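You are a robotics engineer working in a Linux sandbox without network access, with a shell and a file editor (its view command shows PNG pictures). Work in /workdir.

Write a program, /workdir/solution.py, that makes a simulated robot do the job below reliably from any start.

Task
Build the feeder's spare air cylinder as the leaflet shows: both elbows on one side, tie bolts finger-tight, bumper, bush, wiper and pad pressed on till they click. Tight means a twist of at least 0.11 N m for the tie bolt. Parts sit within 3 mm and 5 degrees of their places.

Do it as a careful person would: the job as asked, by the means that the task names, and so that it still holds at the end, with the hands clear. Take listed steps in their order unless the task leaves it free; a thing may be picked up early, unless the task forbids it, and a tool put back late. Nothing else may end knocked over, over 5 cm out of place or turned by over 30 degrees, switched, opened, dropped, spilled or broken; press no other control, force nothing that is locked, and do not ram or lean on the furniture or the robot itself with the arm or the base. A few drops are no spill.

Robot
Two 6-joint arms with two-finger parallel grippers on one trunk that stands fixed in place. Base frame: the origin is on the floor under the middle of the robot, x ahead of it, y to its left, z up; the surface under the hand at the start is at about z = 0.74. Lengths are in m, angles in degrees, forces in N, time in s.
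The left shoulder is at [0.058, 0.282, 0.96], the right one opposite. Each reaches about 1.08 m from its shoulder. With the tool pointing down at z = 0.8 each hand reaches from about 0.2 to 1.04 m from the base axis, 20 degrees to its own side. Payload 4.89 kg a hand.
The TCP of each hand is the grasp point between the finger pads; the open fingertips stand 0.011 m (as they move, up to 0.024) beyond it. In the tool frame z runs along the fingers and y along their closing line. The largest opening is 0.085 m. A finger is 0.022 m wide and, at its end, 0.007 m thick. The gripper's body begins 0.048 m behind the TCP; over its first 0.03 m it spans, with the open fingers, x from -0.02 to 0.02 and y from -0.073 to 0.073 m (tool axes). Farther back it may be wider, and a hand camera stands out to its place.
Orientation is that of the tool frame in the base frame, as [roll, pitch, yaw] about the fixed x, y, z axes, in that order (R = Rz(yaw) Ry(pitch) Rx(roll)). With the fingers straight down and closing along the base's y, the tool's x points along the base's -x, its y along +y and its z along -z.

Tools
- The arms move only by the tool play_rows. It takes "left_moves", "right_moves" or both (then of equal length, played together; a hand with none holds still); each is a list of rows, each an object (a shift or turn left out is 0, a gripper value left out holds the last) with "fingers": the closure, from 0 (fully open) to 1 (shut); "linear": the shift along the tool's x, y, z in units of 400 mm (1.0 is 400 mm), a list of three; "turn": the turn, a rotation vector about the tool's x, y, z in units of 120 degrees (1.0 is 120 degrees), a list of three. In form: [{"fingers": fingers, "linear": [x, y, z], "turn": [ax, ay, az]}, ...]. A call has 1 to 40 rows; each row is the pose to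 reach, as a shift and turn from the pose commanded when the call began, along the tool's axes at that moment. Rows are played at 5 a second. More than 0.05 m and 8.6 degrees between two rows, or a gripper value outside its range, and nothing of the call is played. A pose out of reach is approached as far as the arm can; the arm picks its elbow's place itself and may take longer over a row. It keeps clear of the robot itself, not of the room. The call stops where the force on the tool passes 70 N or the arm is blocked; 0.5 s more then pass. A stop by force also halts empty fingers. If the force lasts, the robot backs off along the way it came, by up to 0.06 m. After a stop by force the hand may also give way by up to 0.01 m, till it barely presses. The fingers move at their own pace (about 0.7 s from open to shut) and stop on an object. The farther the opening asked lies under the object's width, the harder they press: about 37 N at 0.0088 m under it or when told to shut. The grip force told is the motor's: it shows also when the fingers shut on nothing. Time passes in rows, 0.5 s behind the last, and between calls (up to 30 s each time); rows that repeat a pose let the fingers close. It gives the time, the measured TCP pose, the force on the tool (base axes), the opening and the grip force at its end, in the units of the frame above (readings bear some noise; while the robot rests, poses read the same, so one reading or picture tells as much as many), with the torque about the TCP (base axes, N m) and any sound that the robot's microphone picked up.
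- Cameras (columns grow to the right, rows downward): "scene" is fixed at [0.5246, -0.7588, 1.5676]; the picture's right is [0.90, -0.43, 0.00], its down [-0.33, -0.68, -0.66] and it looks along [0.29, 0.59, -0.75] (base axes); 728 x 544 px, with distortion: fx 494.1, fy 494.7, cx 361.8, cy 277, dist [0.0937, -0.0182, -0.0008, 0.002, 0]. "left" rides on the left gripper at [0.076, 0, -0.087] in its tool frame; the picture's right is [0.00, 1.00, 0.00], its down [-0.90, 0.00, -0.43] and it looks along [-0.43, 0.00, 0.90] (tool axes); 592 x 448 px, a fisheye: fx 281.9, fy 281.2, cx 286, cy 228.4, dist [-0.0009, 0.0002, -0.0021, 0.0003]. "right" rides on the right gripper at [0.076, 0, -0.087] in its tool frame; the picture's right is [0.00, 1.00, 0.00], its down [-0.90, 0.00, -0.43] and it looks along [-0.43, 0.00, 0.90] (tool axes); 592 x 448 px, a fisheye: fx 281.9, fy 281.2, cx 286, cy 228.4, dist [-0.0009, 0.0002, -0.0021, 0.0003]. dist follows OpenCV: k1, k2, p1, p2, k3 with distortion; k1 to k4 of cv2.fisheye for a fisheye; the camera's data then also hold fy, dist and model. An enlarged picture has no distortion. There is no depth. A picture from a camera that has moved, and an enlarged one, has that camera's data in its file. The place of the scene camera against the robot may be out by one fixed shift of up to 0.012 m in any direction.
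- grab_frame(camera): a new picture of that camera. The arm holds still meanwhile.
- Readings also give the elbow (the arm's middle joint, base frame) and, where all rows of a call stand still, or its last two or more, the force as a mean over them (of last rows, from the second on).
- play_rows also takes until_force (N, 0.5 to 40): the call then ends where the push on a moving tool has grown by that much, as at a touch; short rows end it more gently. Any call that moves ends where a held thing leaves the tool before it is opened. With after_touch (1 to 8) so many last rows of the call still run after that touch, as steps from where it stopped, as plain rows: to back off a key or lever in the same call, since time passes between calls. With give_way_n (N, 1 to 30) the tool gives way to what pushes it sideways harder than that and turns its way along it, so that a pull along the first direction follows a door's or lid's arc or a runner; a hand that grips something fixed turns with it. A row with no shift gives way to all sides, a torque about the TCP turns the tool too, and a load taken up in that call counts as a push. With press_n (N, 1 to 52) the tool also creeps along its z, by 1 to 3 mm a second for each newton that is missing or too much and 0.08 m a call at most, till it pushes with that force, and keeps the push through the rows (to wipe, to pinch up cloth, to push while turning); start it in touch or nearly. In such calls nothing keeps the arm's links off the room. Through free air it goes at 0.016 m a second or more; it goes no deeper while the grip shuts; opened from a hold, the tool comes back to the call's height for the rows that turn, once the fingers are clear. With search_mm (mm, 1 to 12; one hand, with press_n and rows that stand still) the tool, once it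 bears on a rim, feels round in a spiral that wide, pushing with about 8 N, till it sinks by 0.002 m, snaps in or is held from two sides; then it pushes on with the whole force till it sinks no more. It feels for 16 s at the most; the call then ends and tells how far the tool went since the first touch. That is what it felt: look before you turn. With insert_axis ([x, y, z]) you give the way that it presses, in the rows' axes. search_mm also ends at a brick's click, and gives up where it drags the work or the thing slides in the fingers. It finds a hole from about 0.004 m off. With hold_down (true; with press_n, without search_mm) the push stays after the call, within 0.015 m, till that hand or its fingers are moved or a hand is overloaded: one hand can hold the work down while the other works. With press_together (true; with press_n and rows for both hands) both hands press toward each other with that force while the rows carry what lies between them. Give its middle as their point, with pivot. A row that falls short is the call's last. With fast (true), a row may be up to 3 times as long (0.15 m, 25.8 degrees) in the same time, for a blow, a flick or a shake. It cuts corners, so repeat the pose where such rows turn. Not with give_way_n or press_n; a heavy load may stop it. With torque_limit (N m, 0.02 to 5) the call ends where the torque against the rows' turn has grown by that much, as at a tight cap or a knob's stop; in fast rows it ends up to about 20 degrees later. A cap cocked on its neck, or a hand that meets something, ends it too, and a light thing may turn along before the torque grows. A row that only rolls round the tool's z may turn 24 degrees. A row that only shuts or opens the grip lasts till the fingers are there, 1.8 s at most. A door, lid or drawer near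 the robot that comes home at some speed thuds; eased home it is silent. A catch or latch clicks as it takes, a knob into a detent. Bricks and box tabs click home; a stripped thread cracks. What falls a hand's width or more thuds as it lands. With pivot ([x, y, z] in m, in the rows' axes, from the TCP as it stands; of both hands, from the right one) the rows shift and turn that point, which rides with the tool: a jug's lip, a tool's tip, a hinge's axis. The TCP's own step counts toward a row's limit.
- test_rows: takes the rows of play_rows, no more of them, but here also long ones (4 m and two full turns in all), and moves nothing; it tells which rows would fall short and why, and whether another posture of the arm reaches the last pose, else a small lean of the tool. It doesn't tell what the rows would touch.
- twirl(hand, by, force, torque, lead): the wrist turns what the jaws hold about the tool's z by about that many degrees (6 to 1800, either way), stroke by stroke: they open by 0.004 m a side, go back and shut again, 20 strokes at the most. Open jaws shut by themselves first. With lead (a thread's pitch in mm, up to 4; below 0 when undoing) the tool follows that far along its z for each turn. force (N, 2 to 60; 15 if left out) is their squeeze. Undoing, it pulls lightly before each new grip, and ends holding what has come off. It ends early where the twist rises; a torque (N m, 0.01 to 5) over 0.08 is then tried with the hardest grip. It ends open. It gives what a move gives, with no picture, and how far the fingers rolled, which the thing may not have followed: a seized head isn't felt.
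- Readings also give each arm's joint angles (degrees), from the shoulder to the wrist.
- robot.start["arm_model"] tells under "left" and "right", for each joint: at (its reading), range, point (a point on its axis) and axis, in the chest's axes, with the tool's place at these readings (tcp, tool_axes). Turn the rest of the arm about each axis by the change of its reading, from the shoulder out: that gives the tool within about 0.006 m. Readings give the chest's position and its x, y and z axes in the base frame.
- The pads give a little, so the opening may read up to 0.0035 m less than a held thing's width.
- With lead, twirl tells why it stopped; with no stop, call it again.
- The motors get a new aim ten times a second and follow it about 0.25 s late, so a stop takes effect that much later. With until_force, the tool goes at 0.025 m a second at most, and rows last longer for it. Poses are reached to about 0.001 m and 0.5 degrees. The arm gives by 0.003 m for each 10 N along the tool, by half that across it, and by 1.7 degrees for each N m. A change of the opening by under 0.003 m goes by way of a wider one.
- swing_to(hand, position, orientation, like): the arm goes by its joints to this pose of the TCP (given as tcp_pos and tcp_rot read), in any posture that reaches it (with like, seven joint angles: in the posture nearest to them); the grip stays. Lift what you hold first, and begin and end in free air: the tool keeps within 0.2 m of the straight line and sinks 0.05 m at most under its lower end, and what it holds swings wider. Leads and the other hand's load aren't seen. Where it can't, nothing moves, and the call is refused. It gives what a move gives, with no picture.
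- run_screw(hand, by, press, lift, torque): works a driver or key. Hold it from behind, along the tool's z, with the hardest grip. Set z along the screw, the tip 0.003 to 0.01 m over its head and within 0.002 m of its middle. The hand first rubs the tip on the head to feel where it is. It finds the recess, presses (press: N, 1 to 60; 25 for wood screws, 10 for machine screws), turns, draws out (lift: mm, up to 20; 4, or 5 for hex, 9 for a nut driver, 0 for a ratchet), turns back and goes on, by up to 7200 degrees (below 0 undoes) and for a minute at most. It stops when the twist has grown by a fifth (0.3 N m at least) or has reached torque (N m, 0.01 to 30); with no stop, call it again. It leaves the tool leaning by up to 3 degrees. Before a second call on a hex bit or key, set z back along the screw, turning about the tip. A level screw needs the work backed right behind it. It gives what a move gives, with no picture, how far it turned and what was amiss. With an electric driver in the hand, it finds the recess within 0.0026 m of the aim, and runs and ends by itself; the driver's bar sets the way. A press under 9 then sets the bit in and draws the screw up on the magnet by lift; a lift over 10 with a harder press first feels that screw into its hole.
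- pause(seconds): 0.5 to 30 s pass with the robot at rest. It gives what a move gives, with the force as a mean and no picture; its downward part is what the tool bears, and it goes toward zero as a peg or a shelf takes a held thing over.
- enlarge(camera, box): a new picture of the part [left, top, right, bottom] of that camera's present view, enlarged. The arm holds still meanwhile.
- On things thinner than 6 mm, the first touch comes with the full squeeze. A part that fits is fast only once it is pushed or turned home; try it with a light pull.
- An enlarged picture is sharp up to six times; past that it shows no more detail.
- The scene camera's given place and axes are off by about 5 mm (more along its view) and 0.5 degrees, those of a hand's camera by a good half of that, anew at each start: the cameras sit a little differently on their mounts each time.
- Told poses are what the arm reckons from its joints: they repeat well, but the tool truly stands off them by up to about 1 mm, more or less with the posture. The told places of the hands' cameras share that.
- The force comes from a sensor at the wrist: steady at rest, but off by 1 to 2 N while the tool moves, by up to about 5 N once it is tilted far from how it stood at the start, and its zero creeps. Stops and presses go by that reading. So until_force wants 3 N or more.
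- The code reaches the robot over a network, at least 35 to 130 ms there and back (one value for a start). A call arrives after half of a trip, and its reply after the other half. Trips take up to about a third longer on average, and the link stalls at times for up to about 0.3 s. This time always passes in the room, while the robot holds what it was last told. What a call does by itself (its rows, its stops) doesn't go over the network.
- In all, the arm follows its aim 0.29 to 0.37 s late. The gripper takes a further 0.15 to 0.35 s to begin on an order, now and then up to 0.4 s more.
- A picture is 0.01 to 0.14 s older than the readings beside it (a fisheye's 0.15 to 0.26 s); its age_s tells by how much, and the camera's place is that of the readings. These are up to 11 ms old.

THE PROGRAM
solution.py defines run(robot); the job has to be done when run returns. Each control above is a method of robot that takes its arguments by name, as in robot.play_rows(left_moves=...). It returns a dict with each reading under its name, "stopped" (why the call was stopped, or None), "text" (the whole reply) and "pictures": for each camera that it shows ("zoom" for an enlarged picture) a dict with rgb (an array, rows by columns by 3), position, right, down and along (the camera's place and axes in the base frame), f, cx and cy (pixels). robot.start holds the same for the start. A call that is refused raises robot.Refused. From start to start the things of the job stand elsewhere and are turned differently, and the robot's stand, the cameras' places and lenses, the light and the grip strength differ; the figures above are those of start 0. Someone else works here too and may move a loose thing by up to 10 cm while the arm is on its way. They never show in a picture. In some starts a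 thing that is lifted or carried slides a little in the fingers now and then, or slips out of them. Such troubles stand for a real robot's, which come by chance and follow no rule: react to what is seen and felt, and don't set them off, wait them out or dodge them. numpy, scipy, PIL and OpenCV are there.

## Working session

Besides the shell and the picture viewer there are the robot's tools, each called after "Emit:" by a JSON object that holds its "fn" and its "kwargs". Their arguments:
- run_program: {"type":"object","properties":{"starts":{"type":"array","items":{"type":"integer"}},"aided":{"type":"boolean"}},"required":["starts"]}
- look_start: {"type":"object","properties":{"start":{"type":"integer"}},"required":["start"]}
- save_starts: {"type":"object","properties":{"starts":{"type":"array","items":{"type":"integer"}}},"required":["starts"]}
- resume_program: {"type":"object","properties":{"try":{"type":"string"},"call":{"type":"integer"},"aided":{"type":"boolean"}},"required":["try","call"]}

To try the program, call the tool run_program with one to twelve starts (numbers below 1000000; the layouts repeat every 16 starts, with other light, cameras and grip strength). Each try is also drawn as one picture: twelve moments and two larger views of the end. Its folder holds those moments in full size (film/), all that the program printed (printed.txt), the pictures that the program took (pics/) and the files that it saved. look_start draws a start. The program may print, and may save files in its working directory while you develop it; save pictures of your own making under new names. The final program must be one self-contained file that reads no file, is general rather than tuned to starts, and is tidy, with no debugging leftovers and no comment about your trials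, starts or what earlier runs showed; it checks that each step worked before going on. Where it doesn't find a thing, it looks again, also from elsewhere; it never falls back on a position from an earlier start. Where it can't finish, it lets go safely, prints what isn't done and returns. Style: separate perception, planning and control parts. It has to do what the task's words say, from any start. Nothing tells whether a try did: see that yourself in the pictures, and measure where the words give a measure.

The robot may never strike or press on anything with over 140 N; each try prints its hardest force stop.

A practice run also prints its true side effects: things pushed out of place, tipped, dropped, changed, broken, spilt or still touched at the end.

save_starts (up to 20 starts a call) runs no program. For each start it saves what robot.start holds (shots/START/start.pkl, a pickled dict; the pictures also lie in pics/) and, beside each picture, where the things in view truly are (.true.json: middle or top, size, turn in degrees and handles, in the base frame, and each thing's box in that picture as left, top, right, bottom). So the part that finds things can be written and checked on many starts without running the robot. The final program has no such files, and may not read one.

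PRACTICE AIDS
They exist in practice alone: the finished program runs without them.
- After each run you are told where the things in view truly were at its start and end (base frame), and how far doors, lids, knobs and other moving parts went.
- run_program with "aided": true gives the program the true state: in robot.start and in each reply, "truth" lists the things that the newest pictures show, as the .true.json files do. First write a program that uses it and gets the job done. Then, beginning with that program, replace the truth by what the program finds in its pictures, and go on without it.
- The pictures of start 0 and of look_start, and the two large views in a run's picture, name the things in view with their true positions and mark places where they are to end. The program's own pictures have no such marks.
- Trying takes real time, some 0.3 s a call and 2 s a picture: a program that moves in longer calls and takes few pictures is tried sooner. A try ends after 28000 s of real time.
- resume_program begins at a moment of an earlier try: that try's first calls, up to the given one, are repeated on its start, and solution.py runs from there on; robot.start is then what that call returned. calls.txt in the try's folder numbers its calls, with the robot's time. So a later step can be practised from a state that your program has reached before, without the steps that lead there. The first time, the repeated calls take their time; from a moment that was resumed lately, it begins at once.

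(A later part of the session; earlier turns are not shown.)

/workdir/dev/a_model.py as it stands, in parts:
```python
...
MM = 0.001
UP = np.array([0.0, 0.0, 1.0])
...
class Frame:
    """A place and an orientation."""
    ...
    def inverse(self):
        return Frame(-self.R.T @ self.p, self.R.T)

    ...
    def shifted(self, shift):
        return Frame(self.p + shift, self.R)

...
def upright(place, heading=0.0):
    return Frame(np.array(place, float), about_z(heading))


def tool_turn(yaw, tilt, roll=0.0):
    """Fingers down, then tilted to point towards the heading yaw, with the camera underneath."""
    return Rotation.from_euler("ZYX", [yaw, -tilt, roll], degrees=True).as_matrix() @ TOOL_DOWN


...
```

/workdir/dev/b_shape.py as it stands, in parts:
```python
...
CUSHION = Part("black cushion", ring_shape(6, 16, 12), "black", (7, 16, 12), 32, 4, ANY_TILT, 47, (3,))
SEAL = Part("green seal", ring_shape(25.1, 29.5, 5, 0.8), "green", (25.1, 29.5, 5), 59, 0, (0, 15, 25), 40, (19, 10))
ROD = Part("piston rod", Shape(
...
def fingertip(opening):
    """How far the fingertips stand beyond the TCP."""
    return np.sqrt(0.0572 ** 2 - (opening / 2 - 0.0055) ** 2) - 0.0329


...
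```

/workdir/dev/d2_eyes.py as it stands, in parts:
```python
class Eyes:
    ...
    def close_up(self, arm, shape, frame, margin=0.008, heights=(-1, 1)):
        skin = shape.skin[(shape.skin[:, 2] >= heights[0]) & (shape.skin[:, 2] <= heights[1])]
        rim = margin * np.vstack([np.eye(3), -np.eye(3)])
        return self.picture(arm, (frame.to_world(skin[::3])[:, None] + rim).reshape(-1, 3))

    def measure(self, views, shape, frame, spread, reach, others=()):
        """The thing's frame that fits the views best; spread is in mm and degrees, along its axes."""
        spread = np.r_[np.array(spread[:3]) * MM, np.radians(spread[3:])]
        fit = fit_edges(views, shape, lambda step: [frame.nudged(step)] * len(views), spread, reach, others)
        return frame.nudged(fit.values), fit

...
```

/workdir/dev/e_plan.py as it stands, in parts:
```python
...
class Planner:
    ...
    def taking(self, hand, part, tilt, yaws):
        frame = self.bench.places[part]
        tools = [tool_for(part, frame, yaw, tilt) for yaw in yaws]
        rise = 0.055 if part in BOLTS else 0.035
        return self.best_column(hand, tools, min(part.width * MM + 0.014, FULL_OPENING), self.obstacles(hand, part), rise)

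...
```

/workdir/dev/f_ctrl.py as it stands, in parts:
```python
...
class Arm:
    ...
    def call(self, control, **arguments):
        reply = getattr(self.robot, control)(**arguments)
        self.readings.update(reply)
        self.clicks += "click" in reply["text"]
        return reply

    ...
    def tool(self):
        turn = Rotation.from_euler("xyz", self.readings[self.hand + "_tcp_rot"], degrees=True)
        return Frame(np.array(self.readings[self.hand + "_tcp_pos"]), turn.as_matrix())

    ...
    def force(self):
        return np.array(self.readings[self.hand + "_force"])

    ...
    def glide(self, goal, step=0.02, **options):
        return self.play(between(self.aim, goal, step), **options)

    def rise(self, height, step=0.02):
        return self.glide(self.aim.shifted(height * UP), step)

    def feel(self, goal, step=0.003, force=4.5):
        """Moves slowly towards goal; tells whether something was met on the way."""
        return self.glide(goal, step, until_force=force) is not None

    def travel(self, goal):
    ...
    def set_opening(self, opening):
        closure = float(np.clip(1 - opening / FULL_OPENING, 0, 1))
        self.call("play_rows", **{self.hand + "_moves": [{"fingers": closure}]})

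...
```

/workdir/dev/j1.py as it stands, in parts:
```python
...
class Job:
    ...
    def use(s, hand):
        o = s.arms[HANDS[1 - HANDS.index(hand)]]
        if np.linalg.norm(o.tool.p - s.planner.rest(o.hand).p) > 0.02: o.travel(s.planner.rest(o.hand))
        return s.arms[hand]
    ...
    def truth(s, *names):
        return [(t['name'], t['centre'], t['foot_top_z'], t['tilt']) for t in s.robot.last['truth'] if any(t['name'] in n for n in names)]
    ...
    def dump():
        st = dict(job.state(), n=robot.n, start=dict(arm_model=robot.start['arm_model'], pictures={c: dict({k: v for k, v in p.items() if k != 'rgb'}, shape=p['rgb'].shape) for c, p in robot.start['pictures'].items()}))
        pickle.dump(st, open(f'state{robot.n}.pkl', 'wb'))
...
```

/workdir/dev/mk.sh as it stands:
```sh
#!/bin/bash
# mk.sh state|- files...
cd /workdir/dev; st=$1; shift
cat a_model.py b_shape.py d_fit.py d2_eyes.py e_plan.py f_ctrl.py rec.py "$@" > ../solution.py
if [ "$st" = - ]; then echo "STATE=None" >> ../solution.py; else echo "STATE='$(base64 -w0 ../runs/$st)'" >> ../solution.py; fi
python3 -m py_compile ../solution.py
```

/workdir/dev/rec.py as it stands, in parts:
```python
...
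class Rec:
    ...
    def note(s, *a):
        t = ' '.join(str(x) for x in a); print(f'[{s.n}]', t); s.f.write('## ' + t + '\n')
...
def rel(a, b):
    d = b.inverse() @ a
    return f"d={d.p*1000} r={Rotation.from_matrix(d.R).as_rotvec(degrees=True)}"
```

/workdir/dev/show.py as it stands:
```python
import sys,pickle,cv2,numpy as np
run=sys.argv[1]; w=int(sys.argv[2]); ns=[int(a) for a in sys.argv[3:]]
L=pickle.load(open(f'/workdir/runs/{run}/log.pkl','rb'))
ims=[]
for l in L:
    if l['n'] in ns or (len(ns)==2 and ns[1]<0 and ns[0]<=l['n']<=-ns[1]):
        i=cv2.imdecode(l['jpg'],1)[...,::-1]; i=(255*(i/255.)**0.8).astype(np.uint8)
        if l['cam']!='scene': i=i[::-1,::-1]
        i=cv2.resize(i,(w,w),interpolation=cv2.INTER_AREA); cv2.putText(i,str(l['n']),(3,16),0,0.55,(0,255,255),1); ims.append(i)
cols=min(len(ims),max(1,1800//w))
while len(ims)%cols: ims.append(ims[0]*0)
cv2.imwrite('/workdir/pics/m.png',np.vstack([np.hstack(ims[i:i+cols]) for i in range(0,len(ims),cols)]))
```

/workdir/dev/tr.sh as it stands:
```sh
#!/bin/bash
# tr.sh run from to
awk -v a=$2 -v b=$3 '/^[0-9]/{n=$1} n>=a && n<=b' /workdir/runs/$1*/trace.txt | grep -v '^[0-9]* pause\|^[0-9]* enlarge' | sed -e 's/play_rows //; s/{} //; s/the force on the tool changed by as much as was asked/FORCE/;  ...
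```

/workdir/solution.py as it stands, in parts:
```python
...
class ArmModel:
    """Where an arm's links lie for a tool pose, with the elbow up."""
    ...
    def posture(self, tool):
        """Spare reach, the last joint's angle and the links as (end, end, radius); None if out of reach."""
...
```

View /workdir/pics/m.png

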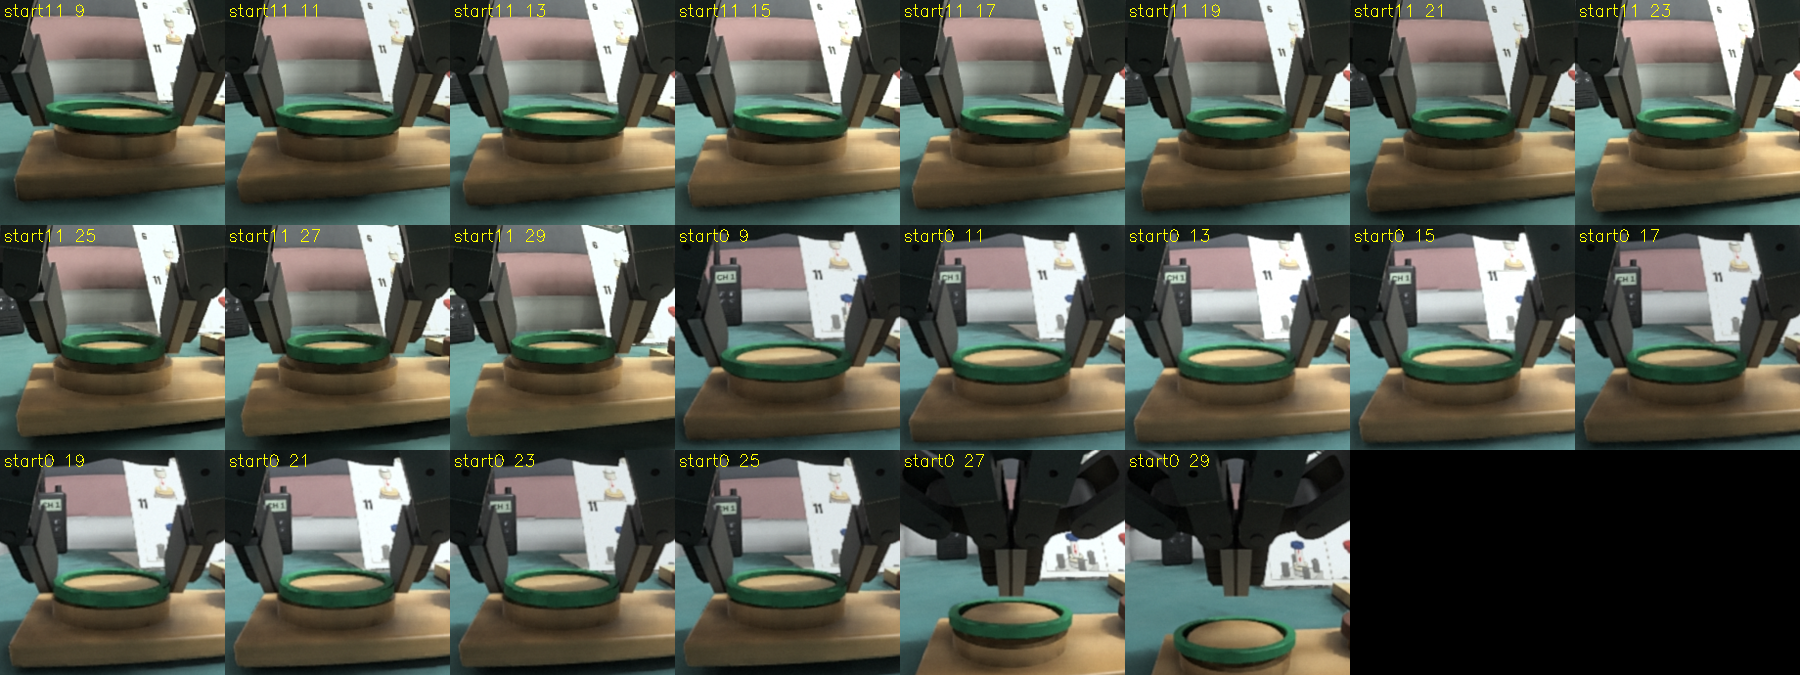

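```bash
cd /workdir/dev; cat > m2.py <<'EOF'
CALIB = False
def main(job, dump):
    arm = job.use('left'); note = job.robot.note; b = job.bench; part = SEAL; b.wall = 0.7
    ops = [0.0, 0.015, 0.025, 0.035, 0.045, 0.052]
    k = int(abs(job.robot.start['pictures']['left']['f'])*10) % 6
    for op in ops[k:]+ops[:k]:
        take = job.planner.taking('left', part, 0, job.planner.YAWS)
        arm.set_opening(take.opening)
        arm.travel(take.tool.shifted(0.03*UP))
        g = take.tool.shifted(-5*MM*UP)
        arm.feel(g, 0.005); arm.set_opening(op); z=arm.tool.p[2]
        arm.rise(-0.003); f=arm.force[2]
        for h in (0.025, 0):
            if h: r = arm.rise(h, 0.03)
            else: arm.call('pause',seconds=3)
            job.robot.grab_frame(camera='left')
            note(op, f, h, r and 'SLIP', arm.opening, arm.readings['left_finger_force'], arm.force[2], round(arm.tool.p[2]-z+0.758,4), job.truth(part.name)[0][1:])
            if r: break
        zs = job.truth(part.name)[0][2][0]
        if zs > 0.765: arm.feel(arm.aim.shifted((0.763-zs)*UP), 0.005)
        arm.set_opening(take.opening)
        arm.rise(0.04)
        job.robot.grab_frame(camera='left')
        if job.truth(part.name)[0][3] > 1: break
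    dump()
EOF
./mk.sh - j1.py m2.py
```

```text
(no output)
```

Emit:
{"fn": "run_program", "kwargs": {"starts": [11,0,27], "aided": true}}

```text
start 11: the program ran to its end; ended at 43 s after 33 calls; force stops 0; side effects: none; picture: runs/015_start11/film.png
truly, at the start (base frame, m): green seal middle [0.635, 0.371, 0.76], turned -94.0 degrees; black cushion middle [0.488, -0.026, 0.746], turned -112.0 degrees; piston rod middle [0.748, -0.037, 0.833], turned -94.0 degrees; brown sensing ring middle [0.629, 0.291, 0.762], turned -94.0 degrees; white stop tube middle [0.513, 0.293, 0.751], turned -148.0 degrees; barrel middle [0.505, -0.117, 0.795], turned -73.0 degrees; front cap middle [0.689, -0.415, 0.761], turned 16.0 degrees; orange bumper middle [0.623, 0.221, 0.762], turned -94.0 degrees; flanged bush middle [0.603, -0.228, 0.754], turned 31.0 degrees; blue wiper middle [0.619, 0.161, 0.762], turned -94.0 degrees; red pusher pad middle [0.45, -0.281, 0.751], turned 6.0 degrees; tie bolt middle [0.712, -0.192, 0.831], turned -56.0 degrees; tie bolt middle [0.737, -0.23, 0.831], turned -56.0 degrees; tie bolt middle [0.762, -0.267, 0.831], turned -56.0 degrees; tie bolt middle [0.787, -0.304, 0.831], turned -56.0 degrees; peg board middle [0.627, 0.271, 0.751], turned -94.0 degrees
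truly, at the end (base frame, m): green seal middle [0.634, 0.375, 0.761], turned -96.0 degrees; black cushion middle [0.488, -0.026, 0.746], turned -112.0 degrees; piston rod middle [0.748, -0.037, 0.833], turned -94.0 degrees; brown sensing ring middle [0.629, 0.289, 0.762], turned -94.0 degrees; white stop tube middle [0.513, 0.293, 0.751], turned -148.0 degrees; barrel middle [0.505, -0.117, 0.795], turned -73.0 degrees; front cap middle [0.689, -0.415, 0.761], turned 16.0 degrees; orange bumper middle [0.625, 0.221, 0.762], turned -93.0 degrees; flanged bush middle [0.603, -0.228, 0.754], turned 31.0 degrees; blue wiper middle [0.621, 0.161, 0.762], turned -93.0 degrees; red pusher pad middle [0.45, -0.281, 0.751], turned 6.0 degrees; tie bolt middle [0.712, -0.192, 0.831], turned -56.0 degrees; tie bolt middle [0.737, -0.23, 0.831], turned -56.0 degrees; tie bolt middle [0.762, -0.267, 0.831], turned -56.0 degrees; tie bolt middle [0.787, -0.304, 0.831], turned -56.0 degrees; peg board middle [0.629, 0.27, 0.751], turned -94.0 degrees
[10] 0.052 6.0 0.025 SLIP 0.0512 0.1 -0.1 0.7762 ([0.635, 0.371, 0.762], [0.757, 0.766], 3)
[20] 0.0 6.5 0.025 SLIP 0.0 22.3 -0.2 0.7806 ([0.635, 0.371, 0.76], [0.758, 0.763], 0)
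[30] 0.015 6.3 0.025 SLIP 0.0152 0.1 -0.1 0.7807 ([0.634, 0.375, 0.761], [0.751, 0.772], 12)

start 0: the program ran to its end; ended at 45 s after 33 calls; force stops 0; side effects: none; picture: runs/015_start0/film.png
truly, at the start (base frame, m): green seal middle [0.752, 0.35, 0.76], turned -84.0 degrees; black cushion middle [0.728, -0.164, 0.746], turned -51.0 degrees; piston rod middle [0.866, 0.105, 0.833], turned -145.0 degrees; brown sensing ring middle [0.76, 0.27, 0.762], turned -84.0 degrees; white stop tube middle [0.706, 0.064, 0.751], turned -139.0 degrees; barrel middle [0.92, -0.18, 0.795], turned 167.0 degrees; front cap middle [0.76, -0.509, 0.761], turned 7.0 degrees; orange bumper middle [0.767, 0.201, 0.762], turned -84.0 degrees; flanged bush middle [0.953, -0.372, 0.754], turned -175.0 degrees; blue wiper middle [0.773, 0.141, 0.762], turned -84.0 degrees; red pusher pad middle [0.573, -0.178, 0.751], turned -144.0 degrees; tie bolt middle [0.797, -0.264, 0.831], turned -109.0 degrees; tie bolt middle [0.782, -0.306, 0.831], turned -109.0 degrees; tie bolt middle [0.767, -0.349, 0.831], turned -109.0 degrees; tie bolt middle [0.753, -0.391, 0.831], turned -109.0 degrees; bolt holder middle [0.774, -0.325, 0.765], turned -109.0 degrees
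truly, at the end (base frame, m): green seal middle [0.751, 0.354, 0.761], turned -89.0 degrees; black cushion middle [0.728, -0.164, 0.746], turned -51.0 degrees; piston rod middle [0.866, 0.105, 0.833], turned -145.0 degrees; brown sensing ring middle [0.763, 0.271, 0.762], turned -82.0 degrees; white stop tube middle [0.706, 0.064, 0.751], turned -139.0 degrees; barrel middle [0.92, -0.18, 0.795], turned 167.0 degrees; front cap middle [0.76, -0.509, 0.761], turned 7.0 degrees; orange bumper middle [0.772, 0.203, 0.762], turned -82.0 degrees; flanged bush middle [0.953, -0.372, 0.754], turned -175.0 degrees; blue wiper middle [0.78, 0.144, 0.763], turned -82.0 degrees; red pusher pad middle [0.573, -0.178, 0.751], turned -144.0 degrees; tie bolt middle [0.797, -0.264, 0.831], turned -109.0 degrees; tie bolt middle [0.782, -0.306, 0.831], turned -109.0 degrees; tie bolt middle [0.767, -0.349, 0.831], turned -109.0 degrees; tie bolt middle [0.753, -0.391, 0.831], turned -109.0 degrees; peg board middle [0.765, 0.251, 0.751], turned -83.0 degrees
[10] 0.052 5.9 0.025 SLIP 0.0516 0.0 -0.1 0.7791 ([0.752, 0.349, 0.761], [0.758, 0.763], 0)
[20] 0.0 6.1 0.025 SLIP 0.0 3.7 -0.1 0.7802 ([0.751, 0.35, 0.76], [0.758, 0.763], 0)
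[30] 0.015 6.1 0.025 SLIP 0.0156 0.1 0.3 0.7802 ([0.751, 0.354, 0.761], [0.754, 0.769], 9)

start 27: the program ran to its end; ended at 31 s after 23 calls; force stops 0; side effects: none; picture: runs/015_start27/film.png
truly, at the start (base frame, m): green seal middle [0.635, 0.371, 0.76], turned -94.0 degrees; black cushion middle [0.488, -0.026, 0.746], turned -112.0 degrees; piston rod middle [0.748, -0.037, 0.833], turned -94.0 degrees; brown sensing ring middle [0.629, 0.291, 0.762], turned -94.0 degrees; white stop tube middle [0.513, 0.294, 0.751], turned -148.0 degrees; barrel middle [0.505, -0.117, 0.795], turned -73.0 degrees; front cap middle [0.689, -0.415, 0.761], turned 16.0 degrees; orange bumper middle [0.623, 0.221, 0.762], turned -94.0 degrees; flanged bush middle [0.603, -0.228, 0.754], turned 31.0 degrees; blue wiper middle [0.619, 0.162, 0.762], turned -94.0 degrees; red pusher pad middle [0.45, -0.28, 0.751], turned 6.0 degrees; tie bolt middle [0.712, -0.192, 0.831], turned -56.0 degrees; tie bolt middle [0.737, -0.23, 0.831], turned -56.0 degrees; tie bolt middle [0.762, -0.267, 0.831], turned -56.0 degrees; tie bolt middle [0.788, -0.304, 0.831], turned -56.0 degrees; peg board middle [0.627, 0.271, 0.751], turned -94.0 degrees
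truly, at the end (base frame, m): green seal middle [0.634, 0.372, 0.761], turned -96.0 degrees; black cushion middle [0.488, -0.026, 0.746], turned -112.0 degrees; piston rod middle [0.748, -0.037, 0.833], turned -94.0 degrees; brown sensing ring middle [0.63, 0.29, 0.762], turned -95.0 degrees; white stop tube middle [0.513, 0.294, 0.751], turned -148.0 degrees; barrel middle [0.505, -0.117, 0.795], turned -73.0 degrees; front cap middle [0.689, -0.415, 0.761], turned 16.0 degrees; orange bumper middle [0.625, 0.221, 0.762], turned -94.0 degrees; flanged bush middle [0.603, -0.228, 0.754], turned 31.0 degrees; blue wiper middle [0.62, 0.161, 0.762], turned -94.0 degrees; red pusher pad middle [0.45, -0.28, 0.751], turned 6.0 degrees; tie bolt middle [0.712, -0.192, 0.831], turned -56.0 degrees; tie bolt middle [0.737, -0.23, 0.831], turned -56.0 degrees; tie bolt middle [0.762, -0.267, 0.831], turned -56.0 degrees; tie bolt middle [0.788, -0.304, 0.831], turned -56.0 degrees; peg board middle [0.629, 0.27, 0.751], turned -94.0 degrees
[10] 0.052 5.5 0.025 SLIP 0.0512 0.1 -0.1 0.7801 ([0.635, 0.372, 0.76], [0.758, 0.763], 0)
[20] 0.0 7.0 0.025 SLIP 0.0 28.6 -0.4 0.78 ([0.635, 0.372, 0.762], [0.754, 0.769], 7)
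```

```bash
cd /workdir; ls runs/002_start0/pics runs/003_start0/pics | head -60; cat runs/002_start0/calls.txt | cut -c1-150 | head -30
```

```text
runs/002_start0/pics:
000_left.json
000_left.png
000_right.json
000_right.png
000_scene.json
000_scene.png
001_zoom.json
001_zoom.png
002_zoom.json
002_zoom.png
003_zoom.json
003_zoom.png
004_zoom.json
004_zoom.png
005_zoom.json
005_zoom.png
006_zoom.json
006_zoom.png
007_zoom.json
007_zoom.png
008_zoom.json
008_zoom.png

runs/003_start0/pics:
000_left.json
000_left.png
000_right.json
000_right.png
000_scene.json
000_scene.png
002_right.json
002_right.png
003_zoom.json
003_zoom.png
005_zoom.json
005_zoom.png
008_zoom.json
008_zoom.png
010_zoom.json
010_zoom.png
012_zoom.json
012_zoom.png
015_zoom.json
015_zoom.png
018_zoom.json
018_zoom.png
020_zoom.json
020_zoom.png
023_zoom.json
023_zoom.png
025_zoom.json
025_zoom.png
027_zoom.json
027_zoom.png
029_zoom.json
029_zoom.png
1 0.1 s enlarge
2 0.2 s enlarge
3 0.4 s enlarge
4 0.5 s enlarge
5 0.6 s enlarge
6 0.8 s enlarge
7 0.9 s enlarge
8 1.1 s enlarge
```

```bash
cd /workdir; python3 - <<'EOF'
import cv2,numpy as np
ims=[cv2.resize(cv2.imread(f),(600,600)) for f in ('runs/002_start0/pics/001_zoom.png','runs/003_start0/pics/003_zoom.png','runs/003_start0/pics/005_zoom.png')]
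cv2.imwrite('pics/m.png',np.hstack(ims))
EOF
```

```text
(no output)
```

View /workdir/pics/m.png

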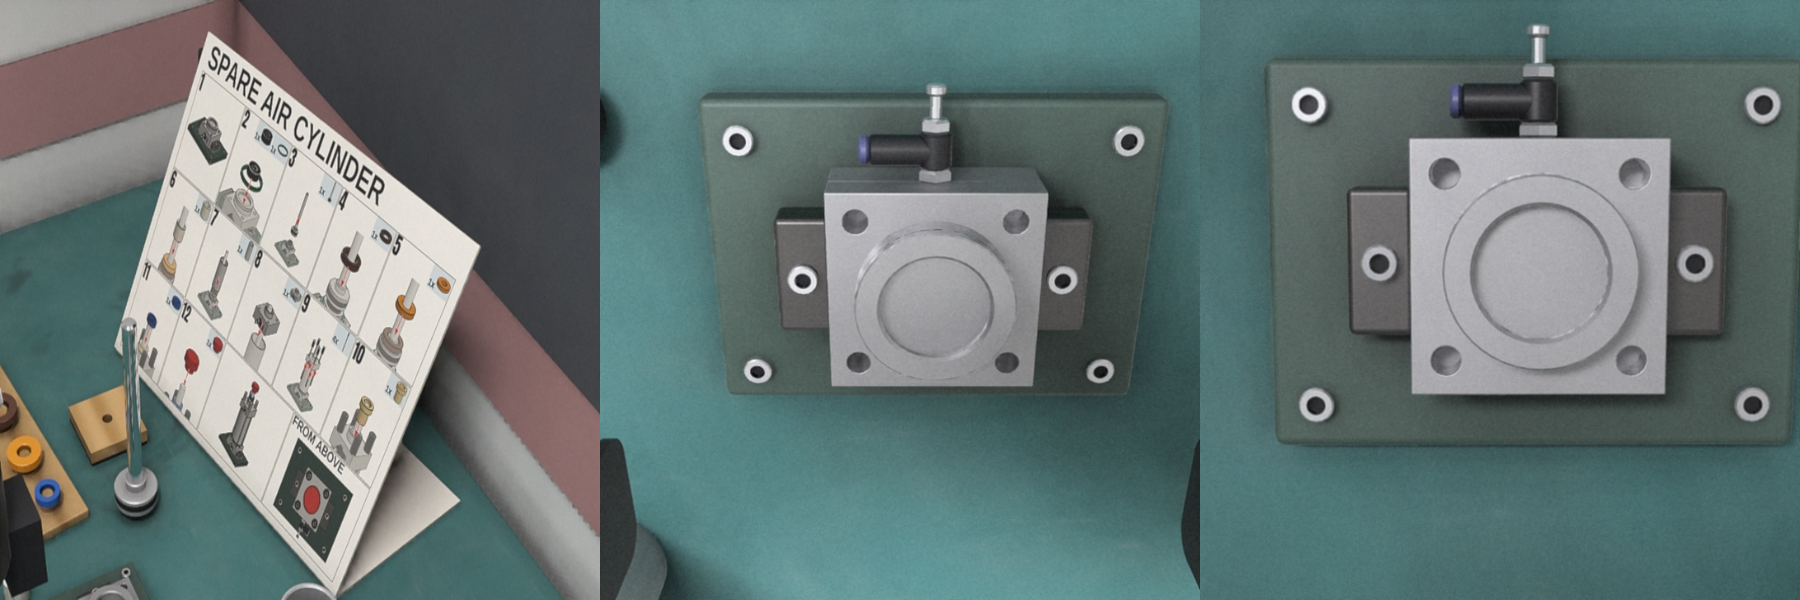

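```bash
cd /workdir/dev; sed -i 's/ring_shape(25.1, 29.5, 5, 0.8), "green", (25.1, 29.5, 5), 59/ring_shape(25, 29.2, 5, 1.0, 0.3), "green", (25.5, 29.2, 5), 59/' b_shape.py; cat > m2.py <<'EOF'
def main(job, dump):
    arm = job.use('left'); note = job.robot.note; b = job.bench; part = SEAL; b.wall = 0.7
    arm.set_opening(0.013)
    for roll in (25, 15, 5):
        f = b.places[part]
        def pose(f):
            R = tool_turn(0, 0, -roll)
            return Frame(f.p + [0, 0.026, 0.004 - 0.0065*np.sin(np.radians(roll))] - R[:,2]*fingertip(0.013), R)
        arm.travel(pose(f).shifted(0.025*UP))
        v = job.eyes.close_up(arm, part.shape, f)
        g, ft = job.eyes.measure([v], part.shape, f, (4,4,1,2,2,.01), 0.008)
        note('seen', rel(g, f), ft.support, job.truth(part.name))
        if g.lean > 2: break
        f = b.places[part] = upright(np.r_[g.p[:2], 0.758])
        arm.glide(pose(f).shifted(0.008*UP))
        hit = arm.feel(pose(f).shifted(-0.004*UP), 0.001, 3)
        note('touch', hit, rel(arm.tool, pose(f)), arm.force)
        arm.set_opening(0); hold = arm.tool.inverse() @ f
        for h in (0, 0.012, 0.03, 0):
            if h: r = arm.rise(h, 0.004)
            else: r = None; arm.call('pause',seconds=3)
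            v = job.eyes.close_up(arm, part.shape, arm.tool @ hold)
            g, ft = job.eyes.measure([v], part.shape, arm.tool @ hold, (3,3,3,5,5,.01), 0.006)
            note(roll, h, r and 'SLIP', arm.opening, arm.readings['left_finger_force'], arm.force, rel(g, arm.tool @ hold), round(ft.support,2), job.truth(part.name)[0][1:])
            if r: break
        if not r: arm.feel(arm.aim.shifted(-0.042*UP), 0.005)
        arm.set_opening(0.013)
        arm.rise(0.025)
EOF
./mk.sh 007_start11/state28.pkl j1.py m2.py
```

```text
(no output)
```

Emit:
{"fn": "resume_program", "kwargs": {"try": "007_start11", "call": 28, "aided": true}}

```text
start 11: the program ran to its end; ended at 56 s after 4 calls; force stops 0; side effects: none; picture: runs/016_start11/film.png
truly, at the start (base frame, m): green seal middle [0.635, 0.371, 0.76], turned -94.0 degrees; black cushion middle [0.488, -0.026, 0.746], turned -112.0 degrees; piston rod middle [0.748, -0.037, 0.833], turned -94.0 degrees; brown sensing ring middle [0.629, 0.291, 0.762], turned -94.0 degrees; white stop tube middle [0.513, 0.293, 0.751], turned -148.0 degrees; barrel middle [0.505, -0.117, 0.795], turned -73.0 degrees; front cap middle [0.689, -0.415, 0.761], turned 16.0 degrees; orange bumper middle [0.623, 0.221, 0.762], turned -94.0 degrees; flanged bush middle [0.603, -0.228, 0.754], turned 31.0 degrees; blue wiper middle [0.619, 0.161, 0.762], turned -94.0 degrees; red pusher pad middle [0.45, -0.281, 0.751], turned 6.0 degrees; tie bolt middle [0.712, -0.192, 0.831], turned -56.0 degrees; tie bolt middle [0.737, -0.23, 0.831], turned -56.0 degrees; tie bolt middle [0.762, -0.267, 0.831], turned -56.0 degrees; tie bolt middle [0.787, -0.304, 0.831], turned -56.0 degrees; peg board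 middle [0.627, 0.271, 0.751], turned -94.0 degrees
truly, at the end (base frame, m): green seal middle [0.635, 0.371, 0.76], turned -94.0 degrees; black cushion middle [0.488, -0.026, 0.746], turned -112.0 degrees; piston rod middle [0.748, -0.037, 0.833], turned -94.0 degrees; brown sensing ring middle [0.629, 0.291, 0.762], turned -94.0 degrees; white stop tube middle [0.513, 0.293, 0.751], turned -148.0 degrees; barrel middle [0.505, -0.117, 0.795], turned -73.0 degrees; front cap middle [0.689, -0.415, 0.761], turned 16.0 degrees; orange bumper middle [0.623, 0.221, 0.762], turned -94.0 degrees; flanged bush middle [0.603, -0.228, 0.754], turned 31.0 degrees; blue wiper middle [0.619, 0.161, 0.762], turned -94.0 degrees; red pusher pad middle [0.45, -0.281, 0.751], turned 6.0 degrees; tie bolt middle [0.712, -0.192, 0.831], turned -56.0 degrees; tie bolt middle [0.737, -0.23, 0.831], turned -56.0 degrees; tie bolt middle [0.762, -0.267, 0.831], turned -56.0 degrees; tie bolt middle [0.787, -0.304, 0.831], turned -56.0 degrees; peg board middle [0.627, 0.271, 0.751], turned -94.0 degrees
Traceback (most recent call last):
  File "solution.py", line 1017, in run
    main(job, dump)
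    ~~~~^^^^^^^^^^^
  File "solution.py", line 1029, in main
    arm.travel(pose(f).shifted(0.025*UP))
    ~~~~~~~~~~^^^^^^^^^^^^^^^^^^^^^^^^^^^
  File "solution.py", line 840, in travel
    raise Trouble(f"the hand did not arrive ({stopped or 'out of reach'})")
<run_path>.Trouble: the hand did not arrive (stopped in row 10 (left hand): the arm was blocked; the commanded pose is now the measured one)
```

```bash
cd /workdir; python3 dev/show.py 016_start11 360 28 -200
```

```text
Traceback (most recent call last):
  File "/workdir/dev/show.py", line 11, in <module>
    while len(ims)%cols: ims.append(ims[0]*0)
          ~~~~~~~~^~~~~
ZeroDivisionError: integer modulo by zero
```

View /workdir/pics/m.png

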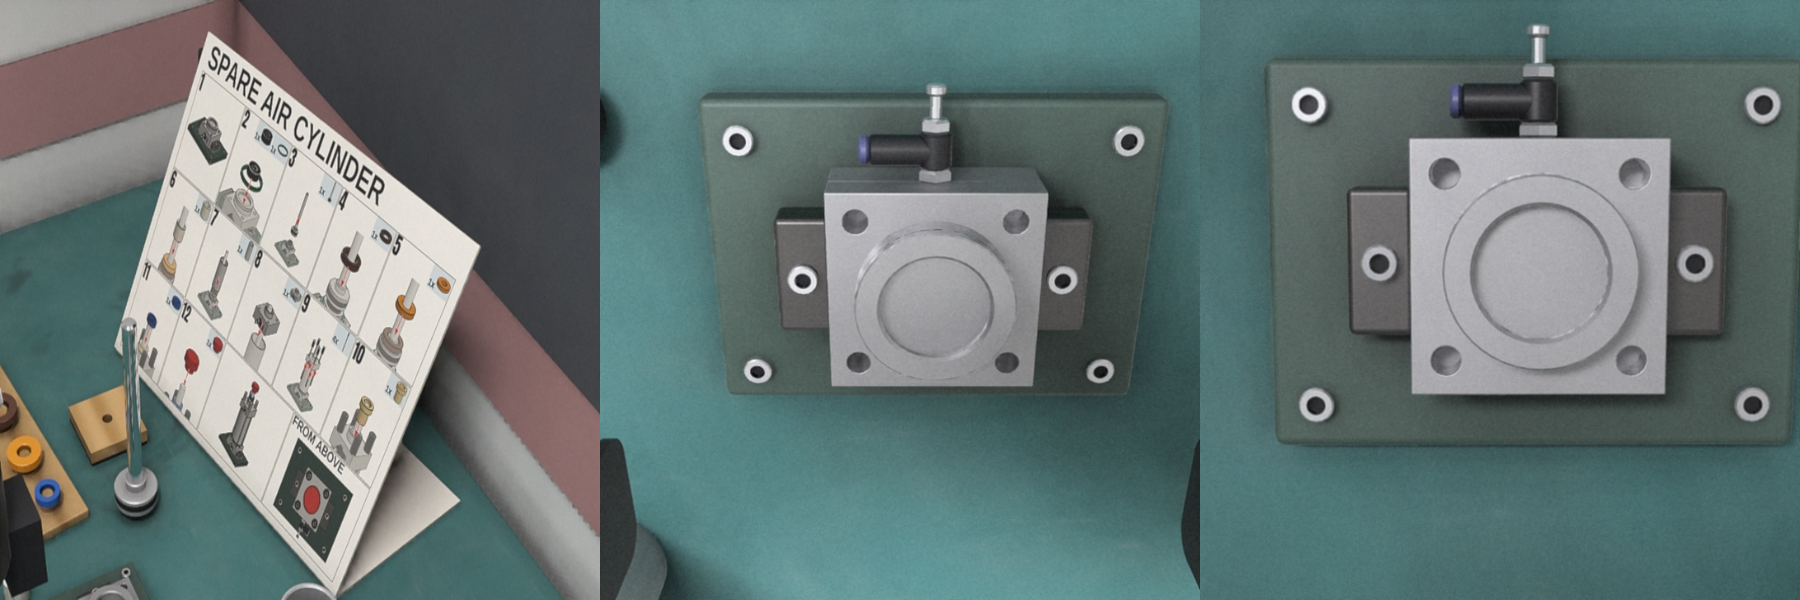

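```bash
cd /workdir; dev/tr.sh 016 31 40; cat > /tmp/t.py <<'EOF'
exec(open('/workdir/solution.py').read())
st=pickle.load(open('/workdir/shots/11/start.pkl','rb'))
A=ArmModel(st['arm_model']['left'],np.array(st['chest position']))
import re
l=open('/workdir/runs/016_start11/trace.txt').read().splitlines()[-1]
p,r=[eval(x) for x in re.findall(r'\[.*?\]',l)[:2]]
t=Frame(np.array(p),Rotation.from_euler('xyz',r,degrees=True).as_matrix())
np.set_printoptions(precision=3)
for a,b,r in A.posture(t)[2]: print(a,b,r,round(max(a[1],b[1])+r,3))
EOF
python3 /tmp/t.py; cd dev; sed -i 's/; b.wall = 0.7//; s/tool_turn(0, 0, -roll)/tool_turn(0, 0, roll)/; s/\[0, 0.026, /[0, -0.026, /' m2.py; ./mk.sh 007_start11/state28.pkl j1.py m2.py
```

```text
31 l n=1 t=53.6 [0.3587, 0.2986, 1.1002] [-180.0, 0.0, -179.6] F[0.3, -0.2, 0.1] T[0.02, 0.04, 0.01] o=0.0128 g=0.0 
32 l n=12 t=56.2 [0.561, 0.3761, 0.8844] [-161.8, -0.7, 179.6] F[-0.5, -0.3, 0.3] T[0.06, -0.05, 0.05] o=0.0128 g=0.1 the left forearm leant on something, up to 48 N | stops so far: 1 | stopped in row 10: the arm was blocked (sync)
[0.563 0.417 1.008] [0.565 0.458 1.133] 0.04 0.498
[0.564 0.452 1.114] [0.452 0.413 1.129] 0.041 0.493
[0.47  0.419 1.126] [0.422 0.56  1.126] 0.042 0.602
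[0.427 0.546 1.126] [0.141 0.448 1.376] 0.042 0.588
[0.148 0.429 1.376] [0.19  0.306 1.376] 0.06 0.489
[0.186 0.317 1.376] [0.105 0.289 0.96 ] 0.055 0.372
```

Emit:
{"fn": "resume_program", "kwargs": {"try": "007_start11", "call": 28, "aided": true}}

```text
start 11: the program ran to its end; ended at 131 s after 59 calls; force stops 0; side effects: none; picture: runs/017_start11/film.png
truly, at the start (base frame, m): green seal middle [0.635, 0.371, 0.76], turned -94.0 degrees; black cushion middle [0.488, -0.026, 0.746], turned -112.0 degrees; piston rod middle [0.748, -0.037, 0.833], turned -94.0 degrees; brown sensing ring middle [0.629, 0.291, 0.762], turned -94.0 degrees; white stop tube middle [0.513, 0.293, 0.751], turned -148.0 degrees; barrel middle [0.505, -0.117, 0.795], turned -73.0 degrees; front cap middle [0.689, -0.415, 0.761], turned 16.0 degrees; orange bumper middle [0.623, 0.221, 0.762], turned -94.0 degrees; flanged bush middle [0.603, -0.228, 0.754], turned 31.0 degrees; blue wiper middle [0.619, 0.161, 0.762], turned -94.0 degrees; red pusher pad middle [0.45, -0.281, 0.751], turned 6.0 degrees; tie bolt middle [0.712, -0.192, 0.831], turned -56.0 degrees; tie bolt middle [0.737, -0.23, 0.831], turned -56.0 degrees; tie bolt middle [0.762, -0.267, 0.831], turned -56.0 degrees; tie bolt middle [0.787, -0.304, 0.831], turned -56.0 degrees; peg board middle [0.627, 0.271, 0.751], turned -94.0 degrees
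truly, at the end (base frame, m): green seal middle [0.635, 0.375, 0.761], turned -94.0 degrees; black cushion middle [0.488, -0.026, 0.746], turned -112.0 degrees; piston rod middle [0.748, -0.037, 0.833], turned -94.0 degrees; brown sensing ring middle [0.63, 0.291, 0.762], turned -94.0 degrees; white stop tube middle [0.513, 0.293, 0.751], turned -148.0 degrees; barrel middle [0.505, -0.117, 0.795], turned -73.0 degrees; front cap middle [0.689, -0.415, 0.761], turned 16.0 degrees; orange bumper middle [0.624, 0.222, 0.762], turned -94.0 degrees; flanged bush middle [0.603, -0.228, 0.754], turned 31.0 degrees; blue wiper middle [0.62, 0.163, 0.762], turned -94.0 degrees; red pusher pad middle [0.45, -0.281, 0.751], turned 6.0 degrees; tie bolt middle [0.712, -0.192, 0.831], turned -56.0 degrees; tie bolt middle [0.737, -0.23, 0.831], turned -56.0 degrees; tie bolt middle [0.762, -0.267, 0.831], turned -56.0 degrees; tie bolt middle [0.787, -0.304, 0.831], turned -56.0 degrees; peg board middle [0.628, 0.272, 0.751], turned -94.0 degrees
[34] seen d=[-0.99 -0.36  1.84] r=[-0.71 -0.69  0.  ] 0.7522123893805309 [('green seal', [0.635, 0.371, 0.76], [0.758, 0.763], 0)]
[36] touch True d=[-0.09 -0.26  0.62] r=[-0.   -0.04  0.09] [1.1 0.  1.4]
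[40] 25 0 None 0.0064 29.4 [1.3 1.  4.1] d=[-1.14 -0.81  2.57] r=[-1.42 -1.8   0.  ] 0.67 ([0.634, 0.37, 0.761], [0.758, 0.763], 0)
[43] 25 0.012 None 0.0064 29.1 [ 1.3 -0.3  0. ] d=[-1.43 -0.83  2.06] r=[-1.79  0.17  0.  ] 0.64 ([0.634, 0.37, 0.771], [0.768, 0.774], 1)
[46] 25 0.03 None 0.0064 28.5 [ 0.9 -0.1 -0.3] d=[-0.86 -0.06  0.98] r=[-1.21 -0.13 -0.  ] 0.61 ([0.634, 0.37, 0.801], [0.798, 0.804], 1)
[49] 25 0 None 0.0064 28.8 [ 1.4 -0.3 -0.1] d=[-0.98 -0.15  1.1 ] r=[-1.38  0.14 -0.  ] 0.62 ([0.634, 0.37, 0.801], [0.798, 0.804], 1)
[55] seen d=[-1.07  0.14  2.17] r=[-0.38  0.07 -0.  ] 0.7372881355932204 [('green seal', [0.634, 0.371, 0.76], [0.758, 0.763], 0)]
[57] touch True d=[-0.46 -0.05  0.59] r=[ 0.   -0.22  0.04] [ 0.6 -0.2  0.4]
[61] 15 0 None 0.006 28.8 [1.1 0.4 3. ] d=[-0.57 -0.43  2.27] r=[-1.21 -0.56 -0.  ] 0.74 ([0.634, 0.371, 0.761], [0.758, 0.764], 1)
[64] 15 0.012 SLIP 0.0 23.8 [ 0.8 -0.1  0.3] d=[-0.17  0.49 -1.71] r=[-1.84 -0.7  -0.  ] 0.64 ([0.635, 0.374, 0.761], [0.756, 0.767], 6)
[69] seen d=[2.88 4.34 0.79] r=[ 0.34 -1.49  0.  ] 0.525 [('green seal', [0.635, 0.374, 0.761], [0.756, 0.767], 6)]
[71] touch True d=[ 0.12 -0.51  0.09] r=[-0.1  -0.11  0.09] [0.4 0.  0.8]
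[75] 5 0 None 0.0068 29.3 [0.3 0.  1.1] d=[-1.74 -0.7   4.19] r=[-4.1   1.86 -0.  ] 0.84 ([0.635, 0.375, 0.763], [0.758, 0.767], 4)
[78] 5 0.012 None 0.0068 29.8 [ 0.1  0.  -0.1] d=[-1.88 -0.67  4.07] r=[-3.97  1.87 -0.  ] 0.8 ([0.635, 0.375, 0.774], [0.77, 0.779], 4)
[81] 5 0.03 None 0.0068 30.0 [ 0.6  0.1 -0.1] d=[-1.68 -0.65  3.94] r=[-4.04  1.46 -0.  ] 0.82 ([0.636, 0.375, 0.805], [0.8, 0.809], 3)
[84] 5 0 None 0.0068 29.6 [0.5 0.1 0.1] d=[-1.71 -0.63  4.08] r=[-3.77  1.53 -0.  ] 0.78 ([0.636, 0.375, 0.805], [0.8, 0.809], 3)
```

```bash
cd /workdir; python3 dev/show.py 017_start11 360 28 -200
```

```text
(no output)
```

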